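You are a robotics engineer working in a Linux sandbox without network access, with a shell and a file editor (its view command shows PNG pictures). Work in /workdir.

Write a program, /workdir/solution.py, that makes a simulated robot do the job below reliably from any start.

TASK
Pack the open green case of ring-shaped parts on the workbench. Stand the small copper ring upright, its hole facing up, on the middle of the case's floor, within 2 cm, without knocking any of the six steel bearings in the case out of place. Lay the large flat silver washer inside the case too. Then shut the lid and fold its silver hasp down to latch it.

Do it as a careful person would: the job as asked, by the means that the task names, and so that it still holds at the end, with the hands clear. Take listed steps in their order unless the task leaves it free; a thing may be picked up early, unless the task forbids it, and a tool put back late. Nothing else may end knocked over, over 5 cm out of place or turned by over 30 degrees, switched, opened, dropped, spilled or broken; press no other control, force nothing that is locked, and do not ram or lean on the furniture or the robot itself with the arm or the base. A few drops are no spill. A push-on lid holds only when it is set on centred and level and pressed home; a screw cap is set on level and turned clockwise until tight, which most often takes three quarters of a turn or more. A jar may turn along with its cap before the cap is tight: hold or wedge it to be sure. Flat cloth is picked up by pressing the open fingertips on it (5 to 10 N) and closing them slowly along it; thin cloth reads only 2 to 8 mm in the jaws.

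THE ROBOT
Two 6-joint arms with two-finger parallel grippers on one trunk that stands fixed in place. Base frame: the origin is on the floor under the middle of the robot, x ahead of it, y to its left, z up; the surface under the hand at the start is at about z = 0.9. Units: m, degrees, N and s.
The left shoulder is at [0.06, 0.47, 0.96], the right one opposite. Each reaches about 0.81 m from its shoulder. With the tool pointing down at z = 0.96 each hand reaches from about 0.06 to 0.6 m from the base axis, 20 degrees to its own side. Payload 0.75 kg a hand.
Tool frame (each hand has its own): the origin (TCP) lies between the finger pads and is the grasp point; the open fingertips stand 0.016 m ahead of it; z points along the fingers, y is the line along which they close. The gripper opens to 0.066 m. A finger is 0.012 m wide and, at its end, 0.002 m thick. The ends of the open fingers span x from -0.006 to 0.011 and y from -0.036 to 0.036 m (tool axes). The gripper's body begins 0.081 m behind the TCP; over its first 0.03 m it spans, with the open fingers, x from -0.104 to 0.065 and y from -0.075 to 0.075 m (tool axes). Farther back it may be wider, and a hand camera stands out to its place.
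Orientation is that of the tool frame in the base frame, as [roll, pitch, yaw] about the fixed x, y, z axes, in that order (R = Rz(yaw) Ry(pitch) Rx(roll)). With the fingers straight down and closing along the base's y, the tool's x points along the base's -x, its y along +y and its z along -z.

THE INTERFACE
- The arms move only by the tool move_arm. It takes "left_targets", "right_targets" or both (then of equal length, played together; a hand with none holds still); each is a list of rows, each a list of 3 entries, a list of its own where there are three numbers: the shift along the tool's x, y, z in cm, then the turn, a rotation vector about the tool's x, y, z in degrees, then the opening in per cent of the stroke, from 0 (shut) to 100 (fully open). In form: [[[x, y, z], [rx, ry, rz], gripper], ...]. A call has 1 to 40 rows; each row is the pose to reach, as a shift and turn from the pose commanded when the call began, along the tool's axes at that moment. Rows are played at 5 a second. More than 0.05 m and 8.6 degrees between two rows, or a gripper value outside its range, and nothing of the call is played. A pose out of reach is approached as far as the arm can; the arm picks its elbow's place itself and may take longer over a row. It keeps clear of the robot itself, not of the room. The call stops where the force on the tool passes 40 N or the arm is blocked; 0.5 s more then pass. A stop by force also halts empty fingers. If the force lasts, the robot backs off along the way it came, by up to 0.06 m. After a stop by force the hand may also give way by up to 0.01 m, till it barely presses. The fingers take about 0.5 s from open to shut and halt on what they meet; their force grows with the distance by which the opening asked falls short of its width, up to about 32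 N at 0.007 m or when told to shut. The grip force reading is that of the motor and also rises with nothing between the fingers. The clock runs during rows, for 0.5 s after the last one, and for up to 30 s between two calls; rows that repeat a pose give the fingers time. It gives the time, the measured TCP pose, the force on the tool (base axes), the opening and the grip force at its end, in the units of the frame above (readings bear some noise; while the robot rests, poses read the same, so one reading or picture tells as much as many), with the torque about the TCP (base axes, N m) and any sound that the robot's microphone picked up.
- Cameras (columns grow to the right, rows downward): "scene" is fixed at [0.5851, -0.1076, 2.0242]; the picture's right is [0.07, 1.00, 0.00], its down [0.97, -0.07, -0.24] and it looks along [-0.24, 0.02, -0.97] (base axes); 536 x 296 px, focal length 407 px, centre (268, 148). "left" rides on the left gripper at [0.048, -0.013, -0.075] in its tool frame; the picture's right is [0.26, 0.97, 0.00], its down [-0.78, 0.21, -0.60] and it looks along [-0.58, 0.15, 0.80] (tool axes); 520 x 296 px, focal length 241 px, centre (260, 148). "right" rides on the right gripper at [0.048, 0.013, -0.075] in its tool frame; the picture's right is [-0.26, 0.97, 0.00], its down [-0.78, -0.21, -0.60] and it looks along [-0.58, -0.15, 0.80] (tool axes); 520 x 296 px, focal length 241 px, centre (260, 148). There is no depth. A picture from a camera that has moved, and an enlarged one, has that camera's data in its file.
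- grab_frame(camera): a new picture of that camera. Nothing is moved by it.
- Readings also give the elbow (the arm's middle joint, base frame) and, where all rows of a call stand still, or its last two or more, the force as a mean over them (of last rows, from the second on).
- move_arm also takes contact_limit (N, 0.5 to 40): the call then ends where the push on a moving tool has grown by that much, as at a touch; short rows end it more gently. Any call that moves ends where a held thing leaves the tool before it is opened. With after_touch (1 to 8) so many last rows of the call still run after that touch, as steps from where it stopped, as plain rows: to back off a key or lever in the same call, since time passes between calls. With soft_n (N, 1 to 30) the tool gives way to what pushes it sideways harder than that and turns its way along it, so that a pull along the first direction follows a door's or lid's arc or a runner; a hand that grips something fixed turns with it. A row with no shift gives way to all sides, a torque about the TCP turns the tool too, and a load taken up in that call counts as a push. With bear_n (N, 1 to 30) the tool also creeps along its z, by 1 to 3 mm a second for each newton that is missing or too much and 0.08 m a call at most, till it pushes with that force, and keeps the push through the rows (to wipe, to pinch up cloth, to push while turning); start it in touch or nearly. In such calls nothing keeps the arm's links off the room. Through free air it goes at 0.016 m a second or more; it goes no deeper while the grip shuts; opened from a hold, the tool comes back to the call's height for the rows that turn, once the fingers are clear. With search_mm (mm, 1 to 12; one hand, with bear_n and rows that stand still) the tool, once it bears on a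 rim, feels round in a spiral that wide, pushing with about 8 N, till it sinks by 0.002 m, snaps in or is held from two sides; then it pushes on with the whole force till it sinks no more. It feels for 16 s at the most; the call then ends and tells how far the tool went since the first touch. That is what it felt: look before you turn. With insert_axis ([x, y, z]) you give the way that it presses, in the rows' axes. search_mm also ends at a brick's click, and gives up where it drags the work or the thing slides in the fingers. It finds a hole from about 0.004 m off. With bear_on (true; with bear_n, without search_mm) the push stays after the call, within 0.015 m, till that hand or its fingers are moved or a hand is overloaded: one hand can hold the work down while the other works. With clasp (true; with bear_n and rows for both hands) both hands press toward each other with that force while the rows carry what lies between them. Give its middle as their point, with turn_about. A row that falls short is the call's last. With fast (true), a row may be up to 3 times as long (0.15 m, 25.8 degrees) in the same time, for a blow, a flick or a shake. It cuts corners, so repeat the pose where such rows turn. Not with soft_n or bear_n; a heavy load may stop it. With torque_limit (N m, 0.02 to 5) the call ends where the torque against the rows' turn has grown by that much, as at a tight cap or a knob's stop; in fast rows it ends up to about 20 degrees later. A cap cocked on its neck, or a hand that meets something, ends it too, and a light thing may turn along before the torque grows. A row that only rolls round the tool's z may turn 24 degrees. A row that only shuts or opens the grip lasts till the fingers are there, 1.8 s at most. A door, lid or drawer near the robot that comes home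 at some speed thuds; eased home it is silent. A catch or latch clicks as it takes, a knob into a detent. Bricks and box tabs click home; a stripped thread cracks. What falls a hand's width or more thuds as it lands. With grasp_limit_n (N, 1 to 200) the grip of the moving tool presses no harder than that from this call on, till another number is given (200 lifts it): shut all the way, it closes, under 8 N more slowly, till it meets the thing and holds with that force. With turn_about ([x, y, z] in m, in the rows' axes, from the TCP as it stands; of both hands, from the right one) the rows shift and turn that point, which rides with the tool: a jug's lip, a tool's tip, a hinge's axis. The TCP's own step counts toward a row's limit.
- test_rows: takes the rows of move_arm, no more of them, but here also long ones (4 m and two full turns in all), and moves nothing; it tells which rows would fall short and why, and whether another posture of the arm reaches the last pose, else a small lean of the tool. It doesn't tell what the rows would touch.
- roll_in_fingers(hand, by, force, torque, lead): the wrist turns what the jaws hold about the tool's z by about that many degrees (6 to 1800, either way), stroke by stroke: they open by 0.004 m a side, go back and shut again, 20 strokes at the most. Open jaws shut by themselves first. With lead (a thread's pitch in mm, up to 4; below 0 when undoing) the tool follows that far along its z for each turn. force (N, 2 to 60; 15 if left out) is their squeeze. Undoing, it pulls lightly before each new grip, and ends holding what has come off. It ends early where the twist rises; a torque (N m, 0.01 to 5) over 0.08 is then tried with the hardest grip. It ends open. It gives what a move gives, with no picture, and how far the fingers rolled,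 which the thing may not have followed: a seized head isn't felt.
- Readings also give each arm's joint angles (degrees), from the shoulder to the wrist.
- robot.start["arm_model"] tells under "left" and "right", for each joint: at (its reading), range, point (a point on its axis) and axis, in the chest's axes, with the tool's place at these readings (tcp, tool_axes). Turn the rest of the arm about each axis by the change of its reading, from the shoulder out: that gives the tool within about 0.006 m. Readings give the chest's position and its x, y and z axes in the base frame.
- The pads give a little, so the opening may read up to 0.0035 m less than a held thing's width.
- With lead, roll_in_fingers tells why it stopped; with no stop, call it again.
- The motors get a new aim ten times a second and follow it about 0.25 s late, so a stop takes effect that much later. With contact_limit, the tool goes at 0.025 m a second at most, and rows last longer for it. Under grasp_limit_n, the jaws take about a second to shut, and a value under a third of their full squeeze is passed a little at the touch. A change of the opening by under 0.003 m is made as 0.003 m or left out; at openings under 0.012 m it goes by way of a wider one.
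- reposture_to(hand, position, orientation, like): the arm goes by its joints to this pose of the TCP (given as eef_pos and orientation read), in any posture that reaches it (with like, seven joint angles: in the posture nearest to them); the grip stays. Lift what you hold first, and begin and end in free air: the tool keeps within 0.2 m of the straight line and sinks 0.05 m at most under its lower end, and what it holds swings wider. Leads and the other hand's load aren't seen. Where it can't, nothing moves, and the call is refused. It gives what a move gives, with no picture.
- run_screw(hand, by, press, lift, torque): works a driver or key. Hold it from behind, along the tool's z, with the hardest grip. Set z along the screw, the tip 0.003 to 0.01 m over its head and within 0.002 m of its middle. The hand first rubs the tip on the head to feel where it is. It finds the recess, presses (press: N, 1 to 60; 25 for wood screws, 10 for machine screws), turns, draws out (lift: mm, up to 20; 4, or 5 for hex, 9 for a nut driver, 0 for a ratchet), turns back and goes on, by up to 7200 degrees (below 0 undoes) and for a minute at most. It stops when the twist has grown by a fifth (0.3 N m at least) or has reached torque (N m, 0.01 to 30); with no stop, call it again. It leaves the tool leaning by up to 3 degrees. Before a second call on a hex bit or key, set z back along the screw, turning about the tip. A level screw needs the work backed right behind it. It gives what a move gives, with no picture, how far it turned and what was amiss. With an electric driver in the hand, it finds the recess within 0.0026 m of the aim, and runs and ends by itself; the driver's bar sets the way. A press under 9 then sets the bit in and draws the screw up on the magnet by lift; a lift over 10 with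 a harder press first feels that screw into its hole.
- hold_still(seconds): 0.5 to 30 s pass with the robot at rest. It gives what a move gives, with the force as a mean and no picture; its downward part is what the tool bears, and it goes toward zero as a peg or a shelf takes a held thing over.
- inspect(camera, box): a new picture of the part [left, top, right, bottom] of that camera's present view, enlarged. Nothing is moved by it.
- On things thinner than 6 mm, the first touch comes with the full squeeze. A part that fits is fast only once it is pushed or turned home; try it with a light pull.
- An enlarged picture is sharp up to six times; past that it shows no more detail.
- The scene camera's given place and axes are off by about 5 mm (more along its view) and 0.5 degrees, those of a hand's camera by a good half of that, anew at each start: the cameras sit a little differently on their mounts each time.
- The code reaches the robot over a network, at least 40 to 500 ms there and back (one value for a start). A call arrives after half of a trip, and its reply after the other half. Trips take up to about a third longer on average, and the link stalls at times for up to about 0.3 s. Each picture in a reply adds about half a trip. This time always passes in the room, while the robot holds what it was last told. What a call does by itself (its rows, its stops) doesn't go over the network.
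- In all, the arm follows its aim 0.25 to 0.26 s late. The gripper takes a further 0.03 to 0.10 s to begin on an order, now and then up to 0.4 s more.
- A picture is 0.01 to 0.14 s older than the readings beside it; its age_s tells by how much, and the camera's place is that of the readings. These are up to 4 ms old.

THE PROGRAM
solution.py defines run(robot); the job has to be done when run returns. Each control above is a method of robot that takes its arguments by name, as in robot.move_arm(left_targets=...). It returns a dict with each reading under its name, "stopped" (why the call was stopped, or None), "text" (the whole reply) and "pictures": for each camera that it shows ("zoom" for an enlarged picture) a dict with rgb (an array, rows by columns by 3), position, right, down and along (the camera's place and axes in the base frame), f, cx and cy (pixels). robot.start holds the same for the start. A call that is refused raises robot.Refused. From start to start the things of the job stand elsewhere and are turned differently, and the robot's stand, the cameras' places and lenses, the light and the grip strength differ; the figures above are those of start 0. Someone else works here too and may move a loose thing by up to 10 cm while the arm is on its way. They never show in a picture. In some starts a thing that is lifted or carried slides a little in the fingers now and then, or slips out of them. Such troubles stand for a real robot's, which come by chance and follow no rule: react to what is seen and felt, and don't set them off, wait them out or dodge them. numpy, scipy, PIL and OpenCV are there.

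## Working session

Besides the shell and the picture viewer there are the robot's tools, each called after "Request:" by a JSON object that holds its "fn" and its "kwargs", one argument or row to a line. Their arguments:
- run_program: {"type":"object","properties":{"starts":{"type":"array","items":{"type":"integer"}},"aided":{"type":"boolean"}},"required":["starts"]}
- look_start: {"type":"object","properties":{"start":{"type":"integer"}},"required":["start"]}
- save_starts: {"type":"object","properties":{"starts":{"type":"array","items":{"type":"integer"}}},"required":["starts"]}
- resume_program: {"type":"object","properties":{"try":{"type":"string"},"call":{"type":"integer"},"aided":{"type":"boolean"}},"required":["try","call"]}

Start 0 reads:
t: 0.0
left_eef_pos: [0.3007, 0.4704, 1.1579]
left_orientation: [-179.9, -0.4, -180.0]
left_contact_force: [0.2, 0.5, -0.3]
left_wrist_torque: [0.01, 0.06, 0.0]
left_opening: 0.066
left_grasp_force: 0.0
left_joint angles: [-0.2, -19.2, 0.0, 90.8, 0.1, 108.9, -0.2]
left_elbow: [0.017, 0.4699, 1.2629]
right_eef_pos: [0.3003, -0.4697, 1.1582]
right_orientation: [179.9, -0.4, -179.9]
right_contact_force: [-0.2, 0.1, -1.1]
right_wrist_torque: [-0.01, -0.01, -0.02]
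right_opening: 0.066
right_grasp_force: 0.0
right_joint angles: [0.0, -19.3, 0.0, 90.8, 0.1, 108.9, -0.1]
right_elbow: [0.017, -0.47, 1.2629]
chest position: [-0.0001, -0.0, 0.96]
chest axes: [[1.0, 0.0, 0.0], [0.0, 1.0, 0.0], [0.0, 0.0, 1.0]]
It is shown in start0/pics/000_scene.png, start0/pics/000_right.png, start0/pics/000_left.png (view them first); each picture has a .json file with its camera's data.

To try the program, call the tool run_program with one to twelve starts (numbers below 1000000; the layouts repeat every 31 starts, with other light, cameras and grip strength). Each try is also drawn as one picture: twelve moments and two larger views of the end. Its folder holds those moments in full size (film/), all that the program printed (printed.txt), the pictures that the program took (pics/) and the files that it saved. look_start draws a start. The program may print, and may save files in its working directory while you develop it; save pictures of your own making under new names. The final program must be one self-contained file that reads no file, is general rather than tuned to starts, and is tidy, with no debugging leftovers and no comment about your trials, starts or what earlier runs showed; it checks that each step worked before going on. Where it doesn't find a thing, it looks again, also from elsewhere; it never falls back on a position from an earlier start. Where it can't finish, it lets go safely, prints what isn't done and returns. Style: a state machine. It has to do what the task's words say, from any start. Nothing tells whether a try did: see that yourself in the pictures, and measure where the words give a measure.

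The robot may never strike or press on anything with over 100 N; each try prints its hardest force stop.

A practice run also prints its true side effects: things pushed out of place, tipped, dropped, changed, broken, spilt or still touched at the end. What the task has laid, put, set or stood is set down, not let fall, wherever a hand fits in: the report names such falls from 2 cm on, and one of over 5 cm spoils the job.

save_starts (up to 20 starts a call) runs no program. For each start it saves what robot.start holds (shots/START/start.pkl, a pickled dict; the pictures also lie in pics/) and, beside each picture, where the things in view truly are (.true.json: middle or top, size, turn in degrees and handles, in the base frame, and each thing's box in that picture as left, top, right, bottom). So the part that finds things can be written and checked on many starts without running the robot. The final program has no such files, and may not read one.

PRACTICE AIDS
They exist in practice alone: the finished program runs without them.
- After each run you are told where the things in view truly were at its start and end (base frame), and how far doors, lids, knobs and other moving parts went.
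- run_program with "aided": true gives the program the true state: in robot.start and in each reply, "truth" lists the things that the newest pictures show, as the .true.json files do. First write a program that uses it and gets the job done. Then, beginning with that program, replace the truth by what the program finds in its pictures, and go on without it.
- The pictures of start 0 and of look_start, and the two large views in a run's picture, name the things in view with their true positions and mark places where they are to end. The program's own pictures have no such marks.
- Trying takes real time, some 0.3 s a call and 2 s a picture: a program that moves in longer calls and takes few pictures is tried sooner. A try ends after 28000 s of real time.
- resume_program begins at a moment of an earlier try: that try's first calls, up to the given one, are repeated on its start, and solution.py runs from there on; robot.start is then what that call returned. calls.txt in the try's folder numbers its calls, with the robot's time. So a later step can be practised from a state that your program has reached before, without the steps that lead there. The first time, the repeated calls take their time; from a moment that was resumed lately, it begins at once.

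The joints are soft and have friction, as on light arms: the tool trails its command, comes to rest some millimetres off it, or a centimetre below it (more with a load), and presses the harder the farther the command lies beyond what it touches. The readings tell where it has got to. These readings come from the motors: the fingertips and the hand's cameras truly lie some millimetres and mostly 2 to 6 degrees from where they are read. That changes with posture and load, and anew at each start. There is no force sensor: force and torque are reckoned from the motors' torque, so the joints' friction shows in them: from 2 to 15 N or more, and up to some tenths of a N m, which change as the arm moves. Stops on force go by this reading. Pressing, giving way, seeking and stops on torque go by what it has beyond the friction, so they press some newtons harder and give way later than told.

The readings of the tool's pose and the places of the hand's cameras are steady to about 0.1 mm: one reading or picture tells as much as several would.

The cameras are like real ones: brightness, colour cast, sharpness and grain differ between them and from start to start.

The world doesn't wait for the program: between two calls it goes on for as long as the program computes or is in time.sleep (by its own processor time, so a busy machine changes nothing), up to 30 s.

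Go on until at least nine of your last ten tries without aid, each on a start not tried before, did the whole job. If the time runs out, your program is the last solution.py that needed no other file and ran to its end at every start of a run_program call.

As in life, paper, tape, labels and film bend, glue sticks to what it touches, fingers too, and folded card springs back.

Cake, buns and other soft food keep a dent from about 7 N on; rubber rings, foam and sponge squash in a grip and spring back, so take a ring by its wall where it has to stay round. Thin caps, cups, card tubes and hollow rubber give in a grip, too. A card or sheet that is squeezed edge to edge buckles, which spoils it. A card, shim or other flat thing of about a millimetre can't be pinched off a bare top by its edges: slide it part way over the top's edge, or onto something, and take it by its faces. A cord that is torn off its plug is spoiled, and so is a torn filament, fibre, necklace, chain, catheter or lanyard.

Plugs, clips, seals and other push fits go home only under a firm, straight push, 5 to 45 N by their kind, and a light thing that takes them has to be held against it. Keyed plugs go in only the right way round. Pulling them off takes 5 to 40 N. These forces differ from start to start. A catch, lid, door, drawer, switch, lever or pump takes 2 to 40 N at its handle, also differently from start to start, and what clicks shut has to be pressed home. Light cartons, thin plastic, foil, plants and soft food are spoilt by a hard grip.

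```bash
cd /workdir; ls -laR . | head -50; cat start0/pics/*.json; nproc; free -g; python3 -V; pip list 2>/dev/null
```

```text
.:
total 16
drwxr-xr-x  4 agent agent 4096 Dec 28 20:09 .
drwxr-xr-x 22 root  root  4096 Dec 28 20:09 ..
drwxr-xr-x  2 agent agent 4096 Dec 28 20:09 pics
drwxr-xr-x  3 agent agent 4096 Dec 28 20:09 start0

./pics:
total 8
drwxr-xr-x 2 agent agent 4096 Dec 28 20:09 .
drwxr-xr-x 4 agent agent 4096 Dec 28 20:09 ..

./start0:
total 12
drwxr-xr-x 3 agent agent 4096 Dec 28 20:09 .
drwxr-xr-x 4 agent agent 4096 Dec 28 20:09 ..
drwxr-xr-x 2 agent agent 4096 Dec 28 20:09 pics

./start0/pics:
total 768
drwxr-xr-x 2 agent agent   4096 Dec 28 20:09 .
drwxr-xr-x 3 agent agent   4096 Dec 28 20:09 ..
-rw-r--r-- 1 agent agent    199 Jan  1  1970 000_left.json
-rw-r--r-- 1 agent agent 249405 Jan  1  1970 000_left.png
-rw-r--r-- 1 agent agent    200 Jan  1  1970 000_right.json
-rw-r--r-- 1 agent agent 219206 Jan  1  1970 000_right.png
-rw-r--r-- 1 agent agent    198 Jan  1  1970 000_scene.json
-rw-r--r-- 1 agent agent 292244 Jan  1  1970 000_scene.png
{"position": [0.2519, 0.4576, 1.2332], "right": [-0.2564, 0.9666, -0.0017], "down": [0.7795, 0.2077, 0.5909], "along": [0.5714, 0.1502, -0.8068], "f": 240.9, "cx": 260.0, "cy": 148.0, "age_s": 0.078}{"position": [0.2526, -0.4571, 1.2335], "right": [0.2539, 0.9672, -0.0015], "down": [0.7804, -0.204, 0.5912], "along": [0.5715, -0.1513, -0.8065], "f": 240.9, "cx": 260.0, "cy": 148.0, "age_s": 0.076}{"position": [0.5851, -0.1076, 2.0242], "right": [0.0733, 0.9973, 0.0], "down": [0.9676, -0.0711, -0.2423], "along": [-0.2417, 0.0178, -0.9702], "f": 406.6, "cx": 268.0, "cy": 148.0, "age_s": 0.101}2
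               total        used        free      shared  buff/cache   available
Mem:               3           0           3           0           0           3
Swap:              0           0           0
Python 3.13.15
```

View /workdir/start0/pics/000_scene.png

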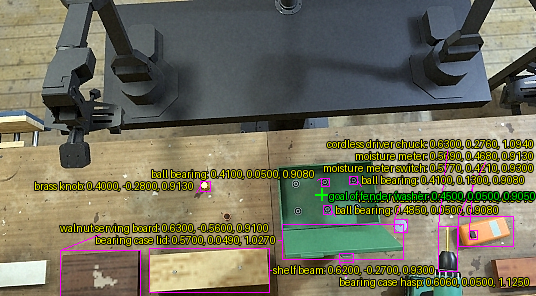

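View /workdir/start0/pics/000_right.png

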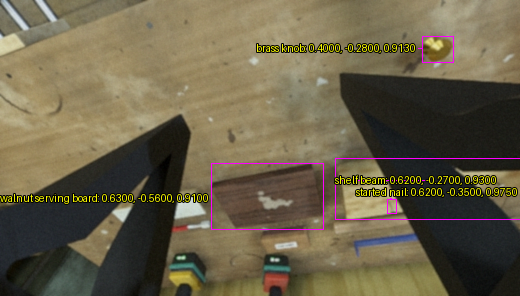

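View /workdir/start0/pics/000_left.png

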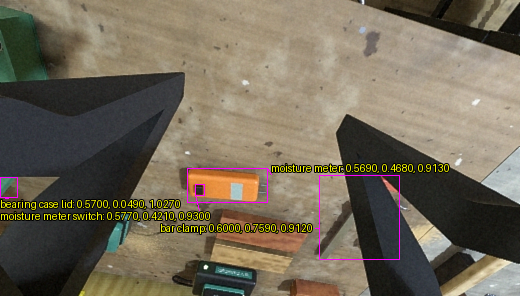

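Request:
{"fn": "save_starts", "kwargs": {
  "starts": [0,1,2,3,4,5,6,7,8,9,10,11,12,13,14,15,16,17,18,19]
}}

```text
shots/0: start.pkl, pics/000_scene.true.json, pics/000_right.true.json, pics/000_left.true.json
shots/1: start.pkl, pics/000_scene.true.json, pics/000_right.true.json, pics/000_left.true.json
shots/2: start.pkl, pics/000_scene.true.json, pics/000_right.true.json, pics/000_left.true.json
shots/3: start.pkl, pics/000_scene.true.json, pics/000_right.true.json, pics/000_left.true.json
shots/4: start.pkl, pics/000_scene.true.json, pics/000_right.true.json, pics/000_left.true.json
shots/5: start.pkl, pics/000_scene.true.json, pics/000_right.true.json, pics/000_left.true.json
shots/6: start.pkl, pics/000_scene.true.json, pics/000_right.true.json, pics/000_left.true.json
shots/7: start.pkl, pics/000_scene.true.json, pics/000_right.true.json, pics/000_left.true.json
shots/8: start.pkl, pics/000_scene.true.json, pics/000_right.true.json, pics/000_left.true.json
shots/9: start.pkl, pics/000_scene.true.json, pics/000_right.true.json, pics/000_left.true.json
shots/10: start.pkl, pics/000_scene.true.json, pics/000_right.true.json, pics/000_left.true.json
shots/11: start.pkl, pics/000_scene.true.json, pics/000_right.true.json, pics/000_left.true.json
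shots/12: start.pkl, pics/000_scene.true.json, pics/000_right.true.json, pics/000_left.true.json
shots/13: start.pkl, pics/000_scene.true.json, pics/000_right.true.json, pics/000_left.true.json
shots/14: start.pkl, pics/000_scene.true.json, pics/000_right.true.json, pics/000_left.true.json
shots/15: start.pkl, pics/000_scene.true.json, pics/000_right.true.json, pics/000_left.true.json
shots/16: start.pkl, pics/000_scene.true.json, pics/000_right.true.json, pics/000_left.true.json
shots/17: start.pkl, pics/000_scene.true.json, pics/000_right.true.json, pics/000_left.true.json
shots/18: start.pkl, pics/000_scene.true.json, pics/000_right.true.json, pics/000_left.true.json
shots/19: start.pkl, pics/000_scene.true.json, pics/000_right.true.json, pics/000_left.true.json
```

Request:
{"fn": "look_start", "kwargs": {
  "start": 1
}}

```text
t: 0.0
left_eef_pos: [0.3005, 0.4701, 1.1577]
left_orientation: [180.0, -0.4, 179.9]
left_contact_force: [-0.3, 0.2, 0.0]
left_wrist_torque: [0.04, 0.04, -0.02]
left_opening: 0.066
left_grasp_force: 0.0
left_joint angles: [0.0, -19.3, 0.0, 90.9, 0.0, 108.9, -0.2]
left_elbow: [0.017, 0.47, 1.263]
right_eef_pos: [0.3008, -0.4696, 1.1579]
right_orientation: [-180.0, -0.4, -179.9]
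right_contact_force: [-0.6, 1.0, 0.9]
right_wrist_torque: [0.01, 0.04, 0.01]
right_opening: 0.066
right_grasp_force: 0.0
right_joint angles: [0.0, -19.2, 0.0, 90.8, 0.0, 108.9, -0.1]
right_elbow: [0.018, -0.4699, 1.263]
chest position: [0.0001, -0.0001, 0.9601]
chest axes: [[1.0, 0.0, 0.0], [0.0, 1.0, 0.0], [0.0, 0.0, 1.0]]
pictures: runs/002_start1/pics/000_scene.png, runs/002_start1/pics/000_right.png, runs/002_start1/pics/000_left.png
```

```bash
cd /workdir; cat shots/0/pics/000_scene.true.json; echo; ls shots/0 shots/0/pics; python3 -c "
import pickle,pprint
d=pickle.load(open('shots/0/start.pkl','rb'))
for k,v in d.items():
    if k=='pictures':
        for c,p in v.items(): print(c,{a:(b.shape if a=='rgb' else b) for a,b in p.items()})
    else: print(k, repr(v))
"
```

```text
{"time_s": 0.0, "things": [{"name": "bearing case", "top": [0.45, 0.05, 0.905], "size": [0.246, 0.156], "yaw": -90.0}, {"name": "ball bearing", "centre": [0.41, 0.05, 0.908], "size": [0.022, 0.022, 0.007], "yaw": -87.0, "tilt": 0, "foot_top_z": [0.905, 0.912], "box": [321, 178, 329, 186]}, {"name": "ball bearing", "centre": [0.485, 0.05, 0.908], "size": [0.022, 0.022, 0.007], "yaw": -95.0, "tilt": 0, "foot_top_z": [0.905, 0.912], "box": [323, 205, 331, 214]}, {"name": "fender washer", "centre": [0.54, 0.244, 0.901], "size": [0.036, 0.036, 0.002], "yaw": -72.0, "tilt": 0, "foot_top_z": [0.9, 0.902], "box": [394, 219, 407, 232]}, {"name": "bearing case lid", "centre": [0.57, 0.049, 1.027], "handles": [[0.603, -0.023, 1.115]], "moves": "turns", "axis": [0.0, 1.0, 0.0], "pivot": [0.535, 0.05, 0.948], "now": 110.0, "shut_open": [0.0, 110.0], "box": [282, 224, 403, 259]}, {"name": "bearing case hasp", "centre": [0.606, 0.05, 1.125], "handles": [[0.614, 0.05, 1.134]], "moves": "turns", "axis": [0.0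, 1.0, 0.0], "pivot": [0.602, 0.05, 1.108], "now": 80.0, "shut_open": [0.0, 80.0], "box": [339, 253, 353, 262]}, {"name": "brass knob", "centre": [0.4, -0.28, 0.913], "size": [0.028, 0.028, 0.026], "yaw": 0.0, "tilt": 0, "foot_top_z": [0.9, 0.926], "box": [200, 181, 210, 191]}, {"name": "moisture meter switch", "centre": [0.577, 0.421, 0.93], "handles": [[0.577, 0.421, 0.933]], "moves": "slides", "axis": [-0.17, 0.98, 0.0], "now": -0.0, "shut_open": [0.0, 0.012], "box": [469, 230, 477, 239]}, {"name": "moisture meter", "centre": [0.569, 0.468, 0.913], "size": [0.14, 0.055, 0.026], "yaw": 100.0, "tilt": 0, "foot_top_z": [0.9, 0.926], "box": [458, 216, 513, 246]}, {"name": "cordless driver chuck", "centre": [0.63, 0.276, 1.094], "moves": "turns", "axis": [-0.98, 0.17, 0.0], "pivot": [0.622, 0.277, 1.094], "now": -0.0, "shut_open": [0.0, 360.0], "box": [438, 226, 457, 271]}, {"name": "started nail", "centre": [0.62, -0.35, 0.975], "moves": "slides", "axis": [0.0, 0.0, -1.0], "now": 0.0, "shut_open": [0.0, 0.025]}, {"name": "walnut serving board", "centre": [0.63, -0.56, 0.91], "size": [0.2, 0.14, 0.02], "yaw": 90.0, "tilt": 0, "foot_top_z": [0.9, 0.92], "box": [60, 250, 140, 296]}, {"name": "bar clamp", "centre": [0.6, 0.759, 0.912], "size": [0.26, 0.096, 0.024], "yaw": 0.0, "tilt": 0, "foot_top_z": [0.9, 0.924]}, {"name": "ball bearing", "centre": [0.41, 0.13, 0.908], "size": [0.022, 0.022, 0.007], "yaw": -93.0, "tilt": 0, "foot_top_z": [0.905, 0.912], "box": [349, 176, 357, 184]}, {"name": "shelf beam", "centre": [0.62, -0.27, 0.93], "size": [0.3, 0.089, 0.06], "yaw": 90.0, "tilt": 0, "foot_top_z": [0.9, 0.96], "box": [149, 248, 269, 292]}]}
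shots/0:
pics
start.pkl

shots/0/pics:
000_left.json
000_left.png
000_left.true.json
000_right.json
000_right.png
000_right.true.json
000_scene.json
000_scene.png
000_scene.true.json
stopped None
text 't: 0.0\nleft_eef_pos: [0.3007, 0.4704, 1.1579]\nleft_orientation: [-179.9, -0.4, -180.0]\nleft_contact_force: [0.2, 0.5, -0.3]\nleft_wrist_torque: [0.01, 0.06, 0.0]\nleft_opening: 0.066\nleft_grasp_force: 0.0\nleft_joint angles: [-0.2, -19.2, 0.0, 90.8, 0.1, 108.9, -0.2]\nleft_elbow: [0.017, 0.4699, 1.2629]\nright_eef_pos: [0.3003, -0.4697, 1.1582]\nright_orientation: [179.9, -0.4, -179.9]\nright_contact_force: [-0.2, 0.1, -1.1]\nright_wrist_torque: [-0.01, -0.01, -0.02]\nright_opening: 0.066\nright_grasp_force: 0.0\nright_joint angles: [0.0, -19.3, 0.0, 90.8, 0.1, 108.9, -0.1]\nright_elbow: [0.017, -0.47, 1.2629]\nchest position: [-0.0001, -0.0, 0.96]\nchest axes: [[1.0, 0.0, 0.0], [0.0, 1.0, 0.0], [0.0, 0.0, 1.0]]'
t 0.0
left_eef_pos [0.3007, 0.4704, 1.1579]
left_orientation [-179.9, -0.4, -180.0]
left_contact_force [0.2, 0.5, -0.3]
left_wrist_torque [0.01, 0.06, 0.0]
left_opening 0.066
left_grasp_force 0.0
left_joint angles [-0.2, -19.2, 0.0, 90.8, 0.1, 108.9, -0.2]
left_elbow [0.017, 0.4699, 1.2629]
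right_eef_pos [0.3003, -0.4697, 1.1582]
right_orientation [179.9, -0.4, -179.9]
right_contact_force [-0.2, 0.1, -1.1]
right_wrist_torque [-0.01, -0.01, -0.02]
right_opening 0.066
right_grasp_force 0.0
right_joint angles [0.0, -19.3, 0.0, 90.8, 0.1, 108.9, -0.1]
right_elbow [0.017, -0.47, 1.2629]
chest position [-0.0001, -0.0, 0.96]
chest axes [[1.0, 0.0, 0.0], [0.0, 1.0, 0.0], [0.0, 0.0, 1.0]]
scene {'position': array([ 0.5851, -0.1076,  2.0242]), 'right': array([0.0733, 0.9973, 0.    ]), 'down': array([ 0.9676, -0.0711, -0.2423]), 'along': array([-0.2417,  0.0178, -0.9702]), 'f': 406.6, 'cx': 268.0, 'cy': 148.0, 'age_s': 0.101, 'rgb': (296, 536, 3)}
right {'position': array([ 0.2526, -0.4571,  1.2335]), 'right': array([ 0.2539,  0.9672, -0.0015]), 'down': array([ 0.7804, -0.204 ,  0.5912]), 'along': array([ 0.5715, -0.1513, -0.8065]), 'f': 240.9, 'cx': 260.0, 'cy': 148.0, 'age_s': 0.076, 'rgb': (296, 520, 3)}
left {'position': array([0.2519, 0.4576, 1.2332]), 'right': array([-0.2564,  0.9666, -0.0017]), 'down': array([0.7795, 0.2077, 0.5909]), 'along': array([ 0.5714,  0.1502, -0.8068]), 'f': 240.9, 'cx': 260.0, 'cy': 148.0, 'age_s': 0.078, 'rgb': (296, 520, 3)}
arm_model {'left': {'at': [-0.16, -19.22, 0.0, 90.78, 0.11, 108.86, -0.17], 'range': [[-175.0, 175.0], [-104.0, 70.0], [0.0, 0.0], [2.0, 178.0], [-175.0, 175.0], [-105.0, 126.0], [-175.0, 175.0]], 'point': [[0.06, 0.47, -0.048], [0.06, 0.47, 0.0], [0.06, 0.47, 0.0], [0.0175, 0.4699, 0.3029], [0.2072, 0.4704, 0.3661], [0.3021, 0.4707, 0.3978], [0.3013, 0.4705, 0.293]], 'axis': [[0.0, 0.0, -1.0], [-0.0027, 1.0, 0.0], [0.0, 0.0, 0.0], [-0.0027, 1.0, 0.0], [-0.9487, -0.0026, -0.3163], [-0.0021, 1.0, -0.0019], [0.0073, 0.0019, 1.0]], 'slides': [False, False, False, False, False, False, False], 'tcp': [0.3007, 0.4703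, 0.198], 'tool_axes': [[-1.0, 0.0001, 0.0065], [0.0001, 1.0, -0.0019], [-0.0065, -0.0019, -1.0]]}, 'right': {'at': [-0.01, -19.27, 0.0, 90.81, 0.1, 108.9, -0.13], 'range': [[-175.0, 175.0], [-104.0, 70.0], [0.0, 0.0], [2.0, 178.0], [-175.0, 175.0], [-105.0, 126.0], [-175.0, 175.0]], 'point': [[0.06, -0.47, -0.0481], [0.06, -0.47, 0.0], [0.06, -0.47, 0.0], [0.0172, -0.47, 0.3028], [0.2069, -0.47, 0.3662], [0.3017, -0.47, 0.3979], [0.3009, -0.4699, 0.2931]], 'axis': [[0.0, 0.0, 1.0], [0.0001, 1.0, 0.0], [0.0, 0.0, 0.0], [0.0001, 1.0, 0.0], [0.9485, -0.0001, 0.3167], [-0.0004, 1.0, 0.0016], [-0.0076, 0.0016, -1.0]], 'slides': [False, False, False, False, False, False, False], 'tcp': [0.3003, -0.4697, 0.1981], 'tool_axes': [[-1.0, -0.0019, 0.0068], [-0.0019, 1.0, 0.0016], [-0.0068, 0.0016, -1.0]]}}
```

View /workdir/runs/002_start1/pics/000_scene.png

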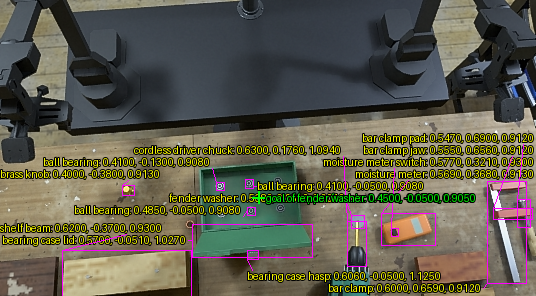

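Request:
{"fn": "save_starts", "kwargs": {
  "starts": [20,21,22,23,24,25,26,27,28,29,30]
}}

```text
shots/20: start.pkl, pics/000_scene.true.json, pics/000_right.true.json, pics/000_left.true.json
shots/21: start.pkl, pics/000_scene.true.json, pics/000_right.true.json, pics/000_left.true.json
shots/22: start.pkl, pics/000_scene.true.json, pics/000_right.true.json, pics/000_left.true.json
shots/23: start.pkl, pics/000_scene.true.json, pics/000_right.true.json, pics/000_left.true.json
shots/24: start.pkl, pics/000_scene.true.json, pics/000_right.true.json, pics/000_left.true.json
shots/25: start.pkl, pics/000_scene.true.json, pics/000_right.true.json, pics/000_left.true.json
shots/26: start.pkl, pics/000_scene.true.json, pics/000_right.true.json, pics/000_left.true.json
shots/27: start.pkl, pics/000_scene.true.json, pics/000_right.true.json, pics/000_left.true.json
shots/28: start.pkl, pics/000_scene.true.json, pics/000_right.true.json, pics/000_left.true.json
shots/29: start.pkl, pics/000_scene.true.json, pics/000_right.true.json, pics/000_left.true.json
shots/30: start.pkl, pics/000_scene.true.json, pics/000_right.true.json, pics/000_left.true.json
```

```bash
cd /workdir; cat > tab.py <<'E'
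import json,glob
for s in range(31):
    th={}
    for c in ['scene','left','right']:
        for t in json.load(open(f'shots/{s}/pics/000_{c}.true.json'))['things']:
            th[(t['name'],tuple(t.get('centre',t.get('top'))))]=t
    print('==',s, json.load(open(f'shots/{s}/pics/000_scene.json'))['position'])
    for (n,c),t in sorted(th.items()):
        if any(k in n for k in ['bearing case','washer','copper','ring ','knob','chuck','olive','ferrule','sleeve']) and 'ball' not in n: print('  ',n,c,t.get('size'),t.get('yaw'),t.get('now'),t.get('pivot'))
E
python3 tab.py; cat shots/*/pics/*.true.json | grep -o '"name": "[^"]*"' | sort | uniq -c
```

```text
== 0 [0.5851, -0.1076, 2.0242]
   bearing case (0.45, 0.05, 0.905) [0.246, 0.156] -90.0 None None
   bearing case hasp (0.606, 0.05, 1.125) None None 80.0 [0.602, 0.05, 1.108]
   bearing case lid (0.57, 0.049, 1.027) None None 110.0 [0.535, 0.05, 0.948]
   brass knob (0.4, -0.28, 0.913) [0.028, 0.028, 0.026] 0.0 None None
   cordless driver chuck (0.63, 0.276, 1.094) None None -0.0 [0.622, 0.277, 1.094]
   fender washer (0.54, 0.244, 0.901) [0.036, 0.036, 0.002] -72.0 None None
== 1 [0.6448, -0.0417, 2.0129]
   bearing case (0.45, -0.05, 0.905) [0.246, 0.156] -90.0 None None
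   bearing case hasp (0.606, -0.05, 1.125) None None 80.0 [0.602, -0.05, 1.108]
   bearing case lid (0.57, -0.051, 1.027) None None 110.0 [0.535, -0.05, 0.948]
   brass knob (0.4, -0.38, 0.913) [0.028, 0.028, 0.026] 0.0 None None
   cordless driver chuck (0.63, 0.176, 1.094) None None -0.0 [0.622, 0.177, 1.094]
   fender washer (0.538, 0.236, 0.901) [0.036, 0.036, 0.002] -120.0 None None
== 2 [0.4105, -0.1222, 2.0478]
   bearing case (0.45, 0.05, 0.905) [0.246, 0.156] -90.0 None None
   bearing case hasp (0.606, 0.05, 1.125) None None 80.0 [0.602, 0.05, 1.108]
   bearing case lid (0.57, 0.049, 1.027) None None 110.0 [0.535, 0.05, 0.948]
   brass knob (0.4, -0.28, 0.913) [0.028, 0.028, 0.026] 0.0 None None
   copper ferrule (0.413, -0.134, 0.908) [0.02, 0.02, 0.016] 14.0 None None
   cordless driver chuck (0.63, 0.276, 1.094) None None -0.0 [0.622, 0.277, 1.094]
   fender washer (0.515, 0.219, 0.901) [0.036, 0.036, 0.002] 140.0 None None
== 3 [0.5388, 0.2454, 2.0574]
   bearing case (0.45, 0.1, 0.905) [0.246, 0.156] -90.0 None None
   bearing case hasp (0.606, 0.1, 1.125) None None 80.0 [0.602, 0.1, 1.108]
   bearing case lid (0.57, 0.099, 1.027) None None 110.0 [0.535, 0.1, 0.948]
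   brass knob (0.4, -0.23, 0.913) [0.028, 0.028, 0.026] 0.0 None None
   copper ferrule (0.465, -0.08, 0.908) [0.02, 0.02, 0.016] 126.0 None None
   cordless driver chuck (0.63, 0.326, 1.094) None None -0.0 [0.622, 0.327, 1.094]
   fender washer (0.373, 0.439, 0.901) [0.036, 0.036, 0.002] 110.0 None None
== 4 [0.6014, -0.0472, 2.0244]
   bearing case (0.45, 0.15, 0.905) [0.246, 0.156] -90.0 None None
   bearing case (0.45, 0.15, 0.924) [0.26, 0.17, 0.048] -90.0 None None
   bearing case hasp (0.606, 0.15, 1.125) None None 80.0 [0.602, 0.15, 1.108]
   bearing case lid (0.57, 0.149, 1.027) None None 110.0 [0.535, 0.15, 0.948]
   brass knob (0.4, -0.18, 0.913) [0.028, 0.028, 0.026] 0.0 None None
   cordless driver chuck (0.63, 0.376, 1.094) None None -0.0 [0.622, 0.377, 1.094]
   fender washer (0.339, 0.331, 0.901) [0.036, 0.036, 0.002] 44.0 None None
== 5 [0.4964, 0.188, 2.0244]
   bearing case (0.45, 0.05, 0.905) [0.246, 0.156] -90.0 None None
   bearing case hasp (0.606, 0.05, 1.125) None None 80.0 [0.602, 0.05, 1.108]
   bearing case lid (0.57, 0.049, 1.027) None None 110.0 [0.535, 0.05, 0.948]
   brass knob (0.4, -0.28, 0.913) [0.028, 0.028, 0.026] 0.0 None None
   copper ferrule (0.545, -0.212, 0.908) [0.02, 0.02, 0.016] -100.0 None None
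   fender washer (0.31, 0.265, 0.901) [0.036, 0.036, 0.002] -68.0 None None
== 6 [0.4521, -0.0261, 2.0532]
   bearing case (0.45, -0.05, 0.905) [0.246, 0.156] -90.0 None None
   bearing case hasp (0.606, -0.05, 1.125) None None 80.0 [0.602, -0.05, 1.108]
   bearing case lid (0.57, -0.051, 1.027) None None 110.0 [0.535, -0.05, 0.948]
   brass knob (0.4, -0.38, 0.913) [0.028, 0.028, 0.026] 0.0 None None
   copper ferrule (0.347, -0.271, 0.908) [0.02, 0.02, 0.016] 159.0 None None
   cordless driver chuck (0.63, 0.176, 1.094) None None -0.0 [0.622, 0.177, 1.094]
   fender washer (0.487, 0.198, 0.901) [0.036, 0.036, 0.002] 56.0 None None
== 7 [0.4893, -0.001, 2.0505]
   bearing case (0.45, 0.05, 0.905) [0.246, 0.156] -90.0 None None
   bearing case hasp (0.606, 0.05, 1.125) None None 80.0 [0.602, 0.05, 1.108]
   bearing case lid (0.57, 0.049, 1.027) None None 110.0 [0.535, 0.05, 0.948]
   brass knob (0.4, -0.28, 0.913) [0.028, 0.028, 0.026] 0.0 None None
   cordless driver chuck (0.63, 0.276, 1.094) None None -0.0 [0.622, 0.277, 1.094]
   fender washer (0.45, 0.24, 0.901) [0.036, 0.036, 0.002] 159.0 None None
== 8 [0.6016, 0.0264, 2.0263]
   bearing case (0.45, 0.05, 0.905) [0.246, 0.156] -90.0 None None
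   bearing case hasp (0.606, 0.05, 1.125) None None 80.0 [0.602, 0.05, 1.108]
   bearing case lid (0.57, 0.049, 1.027) None None 110.0 [0.535, 0.05, 0.948]
   brass knob (0.4, -0.28, 0.913) [0.028, 0.028, 0.026] 0.0 None None
   copper ferrule (0.387, -0.206, 0.908) [0.02, 0.02, 0.016] -23.0 None None
   cordless driver chuck (0.63, 0.276, 1.094) None None -0.0 [0.622, 0.277, 1.094]
   fender washer (0.351, 0.29, 0.901) [0.036, 0.036, 0.002] 83.0 None None
== 9 [0.3628, -0.3172, 2.001]
   bearing case (0.45, 0.05, 0.905) [0.246, 0.156] -90.0 None None
   bearing case hasp (0.606, 0.05, 1.125) None None 80.0 [0.602, 0.05, 1.108]
   bearing case lid (0.57, 0.049, 1.027) None None 110.0 [0.535, 0.05, 0.948]
   brass knob (0.4, -0.28, 0.913) [0.028, 0.028, 0.026] 0.0 None None
   copper ferrule (0.343, -0.239, 0.908) [0.02, 0.02, 0.016] 24.0 None None
   cordless driver chuck (0.63, 0.276, 1.094) None None -0.0 [0.622, 0.277, 1.094]
   fender washer (0.32, 0.357, 0.901) [0.036, 0.036, 0.002] 2.0 None None
== 10 [0.4904, 0.2004, 2.0237]
   bearing case (0.45, 0.05, 0.905) [0.246, 0.156] -90.0 None None
   bearing case hasp (0.606, 0.05, 1.125) None None 80.0 [0.602, 0.05, 1.108]
   bearing case lid (0.57, 0.049, 1.027) None None 110.0 [0.535, 0.05, 0.948]
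   brass knob (0.4, -0.28, 0.913) [0.028, 0.028, 0.026] 0.0 None None
   copper ferrule (0.401, -0.229, 0.908) [0.02, 0.02, 0.016] -95.0 None None
   fender washer (0.333, 0.269, 0.901) [0.036, 0.036, 0.002] 172.0 None None
== 11 [0.7263, -0.06, 1.9793]
   bearing case (0.45, -0.05, 0.905) [0.246, 0.156] -90.0 None None
   bearing case hasp (0.606, -0.05, 1.125) None None 80.0 [0.602, -0.05, 1.108]
   bearing case lid (0.57, -0.051, 1.027) None None 110.0 [0.535, -0.05, 0.948]
   brass knob (0.4, -0.38, 0.913) [0.028, 0.028, 0.026] 0.0 None None
   copper ferrule (0.525, -0.255, 0.908) [0.02, 0.02, 0.016] -145.0 None None
   fender washer (0.422, 0.319, 0.901) [0.036, 0.036, 0.002] 62.0 None None
== 12 [0.435, -0.0213, 2.0555]
   bearing case (0.45, 0.05, 0.905) [0.246, 0.156] -90.0 None None
   bearing case hasp (0.606, 0.05, 1.125) None None 80.0 [0.602, 0.05, 1.108]
   bearing case lid (0.57, 0.049, 1.027) None None 110.0 [0.535, 0.05, 0.948]
   brass knob (0.4, -0.28, 0.913) [0.028, 0.028, 0.026] 0.0 None None
   cordless driver chuck (0.63, 0.276, 1.094) None None -0.0 [0.622, 0.277, 1.094]
   fender washer (0.562, 0.309, 0.901) [0.036, 0.036, 0.002] 20.0 None None
== 13 [0.2697, 0.0788, 2.0519]
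   bearing case (0.45, 0.05, 0.905) [0.246, 0.156] -90.0 None None
   bearing case hasp (0.606, 0.05, 1.125) None None 80.0 [0.602, 0.05, 1.108]
   bearing case lid (0.57, 0.049, 1.027) None None 110.0 [0.535, 0.05, 0.948]
   brass knob (0.4, -0.28, 0.913) [0.028, 0.028, 0.026] 0.0 None None
   copper ferrule (0.349, -0.275, 0.908) [0.02, 0.02, 0.016] 7.0 None None
   cordless driver chuck (0.63, 0.276, 1.094) None None -0.0 [0.622, 0.277, 1.094]
   fender washer (0.485, 0.322, 0.901) [0.036, 0.036, 0.002] 90.0 None None
== 14 [0.4381, -0.6744, 1.7595]
   bearing case (0.45, 0.05, 0.905) [0.246, 0.156] -90.0 None None
   bearing case hasp (0.606, 0.05, 1.125) None None 80.0 [0.602, 0.05, 1.108]
   bearing case lid (0.57, 0.049, 1.027) None None 110.0 [0.535, 0.05, 0.948]
   brass knob (0.4, -0.28, 0.913) [0.028, 0.028, 0.026] 0.0 None None
   cordless driver chuck (0.63, 0.276, 1.094) None None -0.0 [0.622, 0.277, 1.094]
   fender washer (0.349, 0.347, 0.901) [0.036, 0.036, 0.002] 177.0 None None
== 15 [0.5793, -0.0028, 2.0318]
   bearing case (0.45, 0.05, 0.905) [0.246, 0.156] -90.0 None None
   bearing case hasp (0.606, 0.05, 1.125) None None 80.0 [0.602, 0.05, 1.108]
   bearing case lid (0.57, 0.049, 1.027) None None 110.0 [0.535, 0.05, 0.948]
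   brass knob (0.4, -0.28, 0.913) [0.028, 0.028, 0.026] 0.0 None None
   copper ferrule (0.381, -0.213, 0.908) [0.02, 0.02, 0.016] 68.0 None None
   cordless driver chuck (0.63, 0.276, 1.094) None None -0.0 [0.622, 0.277, 1.094]
   fender washer (0.463, 0.364, 0.901) [0.036, 0.036, 0.002] -13.0 None None
== 16 [0.4087, 0.1736, 2.0415]
   bearing case (0.45, 0.1, 0.905) [0.246, 0.156] -90.0 None None
   bearing case hasp (0.606, 0.1, 1.125) None None 80.0 [0.602, 0.1, 1.108]
   bearing case lid (0.57, 0.099, 1.027) None None 110.0 [0.535, 0.1, 0.948]
   brass knob (0.4, -0.23, 0.913) [0.028, 0.028, 0.026] 0.0 None None
   copper ferrule (0.45, -0.225, 0.908) [0.02, 0.02, 0.016] 18.0 None None
   cordless driver chuck (0.63, 0.326, 1.094) None None -0.0 [0.622, 0.327, 1.094]
   fender washer (0.519, 0.272, 0.901) [0.036, 0.036, 0.002] -103.0 None None
== 17 [0.5148, 0.1635, 2.0308]
   bearing case (0.45, -0.05, 0.905) [0.246, 0.156] -90.0 None None
   bearing case hasp (0.606, -0.05, 1.125) None None 80.0 [0.602, -0.05, 1.108]
   bearing case lid (0.57, -0.051, 1.027) None None 110.0 [0.535, -0.05, 0.948]
   brass knob (0.4, -0.38, 0.913) [0.028, 0.028, 0.026] 0.0 None None
   cordless driver chuck (0.63, 0.176, 1.094) None None -0.0 [0.622, 0.177, 1.094]
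   fender washer (0.496, 0.253, 0.901) [0.036, 0.036, 0.002] 20.0 None None
== 18 [0.4584, 0.0452, 2.1029]
   bearing case (0.45, 0.1, 0.905) [0.246, 0.156] -90.0 None None
   bearing case hasp (0.606, 0.1, 1.125) None None 80.0 [0.602, 0.1, 1.108]
   bearing case lid (0.57, 0.099, 1.027) None None 110.0 [0.535, 0.1, 0.948]
   brass knob (0.4, -0.23, 0.913) [0.028, 0.028, 0.026] 0.0 None None
   cordless driver chuck (0.63, 0.326, 1.094) None None -0.0 [0.622, 0.327, 1.094]
   fender washer (0.539, 0.393, 0.901) [0.036, 0.036, 0.002] 54.0 None None
== 19 [0.4332, -0.0768, 2.0788]
   bearing case (0.45, 0.1, 0.905) [0.246, 0.156] -90.0 None None
   bearing case hasp (0.606, 0.1, 1.125) None None 80.0 [0.602, 0.1, 1.108]
   bearing case lid (0.57, 0.099, 1.027) None None 110.0 [0.535, 0.1, 0.948]
   brass knob (0.4, -0.23, 0.913) [0.028, 0.028, 0.026] 0.0 None None
   copper ferrule (0.36, -0.217, 0.908) [0.02, 0.02, 0.016] -121.0 None None
   cordless driver chuck (0.63, 0.326, 1.094) None None -0.0 [0.622, 0.327, 1.094]
   fender washer (0.507, 0.389, 0.901) [0.036, 0.036, 0.002] 83.0 None None
== 20 [0.3489, 0.2074, 2.0344]
   bearing case (0.45, 0.05, 0.905) [0.246, 0.156] -90.0 None None
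   bearing case hasp (0.606, 0.05, 1.125) None None 80.0 [0.602, 0.05, 1.108]
   bearing case lid (0.57, 0.049, 1.027) None None 110.0 [0.535, 0.05, 0.948]
   brass knob (0.4, -0.28, 0.913) [0.028, 0.028, 0.026] 0.0 None None
   copper ferrule (0.345, -0.286, 0.908) [0.02, 0.02, 0.016] 99.0 None None
   cordless driver chuck (0.63, 0.276, 1.094) None None -0.0 [0.622, 0.277, 1.094]
   fender washer (0.42, 0.219, 0.901) [0.036, 0.036, 0.002] 22.0 None None
== 21 [0.0622, -0.1975, 1.9863]
   bearing case (0.45, 0.05, 0.905) [0.246, 0.156] -90.0 None None
   bearing case hasp (0.606, 0.05, 1.125) None None 80.0 [0.602, 0.05, 1.108]
   bearing case lid (0.57, 0.049, 1.027) None None 110.0 [0.535, 0.05, 0.948]
   brass knob (0.4, -0.28, 0.913) [0.028, 0.028, 0.026] 0.0 None None
   cordless driver chuck (0.63, 0.276, 1.094) None None -0.0 [0.622, 0.277, 1.094]
   fender washer (0.383, 0.297, 0.901) [0.036, 0.036, 0.002] -163.0 None None
== 22 [0.4425, 0.0268, 2.0504]
   bearing case (0.45, 0.05, 0.905) [0.246, 0.156] -90.0 None None
   bearing case hasp (0.606, 0.05, 1.125) None None 80.0 [0.602, 0.05, 1.108]
   bearing case lid (0.57, 0.049, 1.027) None None 110.0 [0.535, 0.05, 0.948]
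   brass knob (0.4, -0.28, 0.913) [0.028, 0.028, 0.026] 0.0 None None
   cordless driver chuck (0.63, 0.276, 1.094) None None -0.0 [0.622, 0.277, 1.094]
   fender washer (0.459, 0.343, 0.901) [0.036, 0.036, 0.002] -86.0 None None
== 23 [0.4259, 0.136, 2.0419]
   bearing case (0.45, 0.1, 0.905) [0.246, 0.156] -90.0 None None
   bearing case hasp (0.606, 0.1, 1.125) None None 80.0 [0.602, 0.1, 1.108]
   bearing case lid (0.57, 0.099, 1.027) None None 110.0 [0.535, 0.1, 0.948]
   brass knob (0.4, -0.23, 0.913) [0.028, 0.028, 0.026] 0.0 None None
   fender washer (0.314, 0.378, 0.901) [0.036, 0.036, 0.002] 103.0 None None
== 24 [0.3988, 0.15, 2.0437]
   bearing case (0.45, -0.05, 0.905) [0.246, 0.156] -90.0 None None
   bearing case hasp (0.606, -0.05, 1.125) None None 80.0 [0.602, -0.05, 1.108]
   bearing case lid (0.57, -0.051, 1.027) None None 110.0 [0.535, -0.05, 0.948]
   brass knob (0.4, -0.38, 0.913) [0.028, 0.028, 0.026] 0.0 None None
   copper ferrule (0.495, -0.284, 0.908) [0.02, 0.02, 0.016] -117.0 None None
   cordless driver chuck (0.63, 0.176, 1.094) None None -0.0 [0.622, 0.177, 1.094]
   fender washer (0.339, 0.24, 0.901) [0.036, 0.036, 0.002] 91.0 None None
== 25 [-0.0078, -0.0276, 1.9882]
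   bearing case (0.45, 0.05, 0.905) [0.246, 0.156] -90.0 None None
   bearing case hasp (0.606, 0.05, 1.125) None None 80.0 [0.602, 0.05, 1.108]
   bearing case lid (0.57, 0.049, 1.027) None None 110.0 [0.535, 0.05, 0.948]
   brass knob (0.4, -0.28, 0.913) [0.028, 0.028, 0.026] 0.0 None None
   copper ferrule (0.381, -0.182, 0.908) [0.02, 0.02, 0.016] 163.0 None None
   cordless driver chuck (0.63, 0.276, 1.094) None None -0.0 [0.622, 0.277, 1.094]
   fender washer (0.313, 0.307, 0.901) [0.036, 0.036, 0.002] -141.0 None None
== 26 [0.3798, 0.3506, 1.9869]
   bearing case (0.45, 0.05, 0.905) [0.246, 0.156] -90.0 None None
   bearing case hasp (0.606, 0.05, 1.125) None None 80.0 [0.602, 0.05, 1.108]
   bearing case lid (0.57, 0.049, 1.027) None None 110.0 [0.535, 0.05, 0.948]
   brass knob (0.4, -0.28, 0.913) [0.028, 0.028, 0.026] 0.0 None None
   copper ferrule (0.334, -0.174, 0.908) [0.02, 0.02, 0.016] 178.0 None None
   cordless driver chuck (0.63, 0.276, 1.094) None None -0.0 [0.622, 0.277, 1.094]
   fender washer (0.42, 0.312, 0.901) [0.036, 0.036, 0.002] -30.0 None None
== 27 [0.034, 0.1086, 1.9919]
   bearing case (0.45, 0.05, 0.905) [0.246, 0.156] -90.0 None None
   bearing case hasp (0.606, 0.05, 1.125) None None 80.0 [0.602, 0.05, 1.108]
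   bearing case lid (0.57, 0.049, 1.027) None None 110.0 [0.535, 0.05, 0.948]
   brass knob (0.4, -0.28, 0.913) [0.028, 0.028, 0.026] 0.0 None None
   cordless driver chuck (0.63, 0.276, 1.094) None None -0.0 [0.622, 0.277, 1.094]
   fender washer (0.444, 0.294, 0.901) [0.036, 0.036, 0.002] 24.0 None None
== 28 [0.5388, -0.032, 2.052]
   bearing case (0.45, 0.05, 0.905) [0.246, 0.156] -90.0 None None
   bearing case hasp (0.606, 0.05, 1.125) None None 80.0 [0.602, 0.05, 1.108]
   bearing case lid (0.57, 0.049, 1.027) None None 110.0 [0.535, 0.05, 0.948]
   brass knob (0.4, -0.28, 0.913) [0.028, 0.028, 0.026] 0.0 None None
   copper ferrule (0.418, -0.232, 0.908) [0.02, 0.02, 0.016] 139.0 None None
   cordless driver chuck (0.63, 0.276, 1.094) None None -0.0 [0.622, 0.277, 1.094]
   fender washer (0.38, 0.401, 0.901) [0.036, 0.036, 0.002] -170.0 None None
== 29 [0.6825, 0.0626, 1.9974]
   bearing case (0.45, 0.1, 0.905) [0.246, 0.156] -90.0 None None
   bearing case hasp (0.606, 0.1, 1.125) None None 80.0 [0.602, 0.1, 1.108]
   bearing case lid (0.57, 0.099, 1.027) None None 110.0 [0.535, 0.1, 0.948]
   brass knob (0.4, -0.23, 0.913) [0.028, 0.028, 0.026] 0.0 None None
   copper ferrule (0.39, -0.113, 0.908) [0.02, 0.02, 0.016] -94.0 None None
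   cordless driver chuck (0.63, 0.326, 1.094) None None -0.0 [0.622, 0.327, 1.094]
   fender washer (0.427, 0.359, 0.901) [0.036, 0.036, 0.002] 134.0 None None
== 30 [0.3685, -0.0849, 2.0695]
   bearing case (0.45, 0.05, 0.905) [0.246, 0.156] -90.0 None None
   bearing case hasp (0.606, 0.05, 1.125) None None 80.0 [0.602, 0.05, 1.108]
   bearing case lid (0.57, 0.049, 1.027) None None 110.0 [0.535, 0.05, 0.948]
   brass knob (0.4, -0.28, 0.913) [0.028, 0.028, 0.026] 0.0 None None
   cordless driver chuck (0.63, 0.276, 1.094) None None -0.0 [0.622, 0.277, 1.094]
   fender washer (0.427, 0.386, 0.901) [0.036, 0.036, 0.002] 43.0 None None
    291 "name": "ball bearing"
     15 "name": "bar clamp jaw"
     15 "name": "bar clamp pad"
     72 "name": "bar clamp"
     93 "name": "bearing case hasp"
     93 "name": "bearing case lid"
     96 "name": "bearing case"
     93 "name": "brass knob"
     54 "name": "copper ferrule"
     81 "name": "cordless driver chuck"
     21 "name": "cordless driver direction switch"
     18 "name": "cordless driver trigger"
      3 "name": "cordless driver"
     93 "name": "fender washer"
     90 "name": "moisture meter switch"
     93 "name": "moisture meter"
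     30 "name": "north top bench drawer"
     48 "name": "shelf beam"
     18 "name": "south top bench drawer"
     66 "name": "started nail"
     78 "name": "walnut serving board"
```

```bash
cd /workdir; mkdir -p my; cat > mont.py <<'E'
import pickle,numpy as np,cv2
from PIL import Image
for k in range(3):
    ims=[]
    for s in range(k*12,k*12+12):
        if s>30: ims.append(np.zeros((296,536,3),np.uint8)); continue
        d=pickle.load(open(f'shots/{s}/start.pkl','rb'))
        im=d['pictures']['scene']['rgb'].copy()
        cv2.putText(im,str(s),(5,20),0,0.7,(255,255,0),2)
        ims.append(im)
    Image.fromarray(np.vstack([np.hstack(ims[i:i+3]) for i in range(0,12,3)])).save(f'my/mont{k}.png')
E
python3 mont.py
```

```text
(no output)
```

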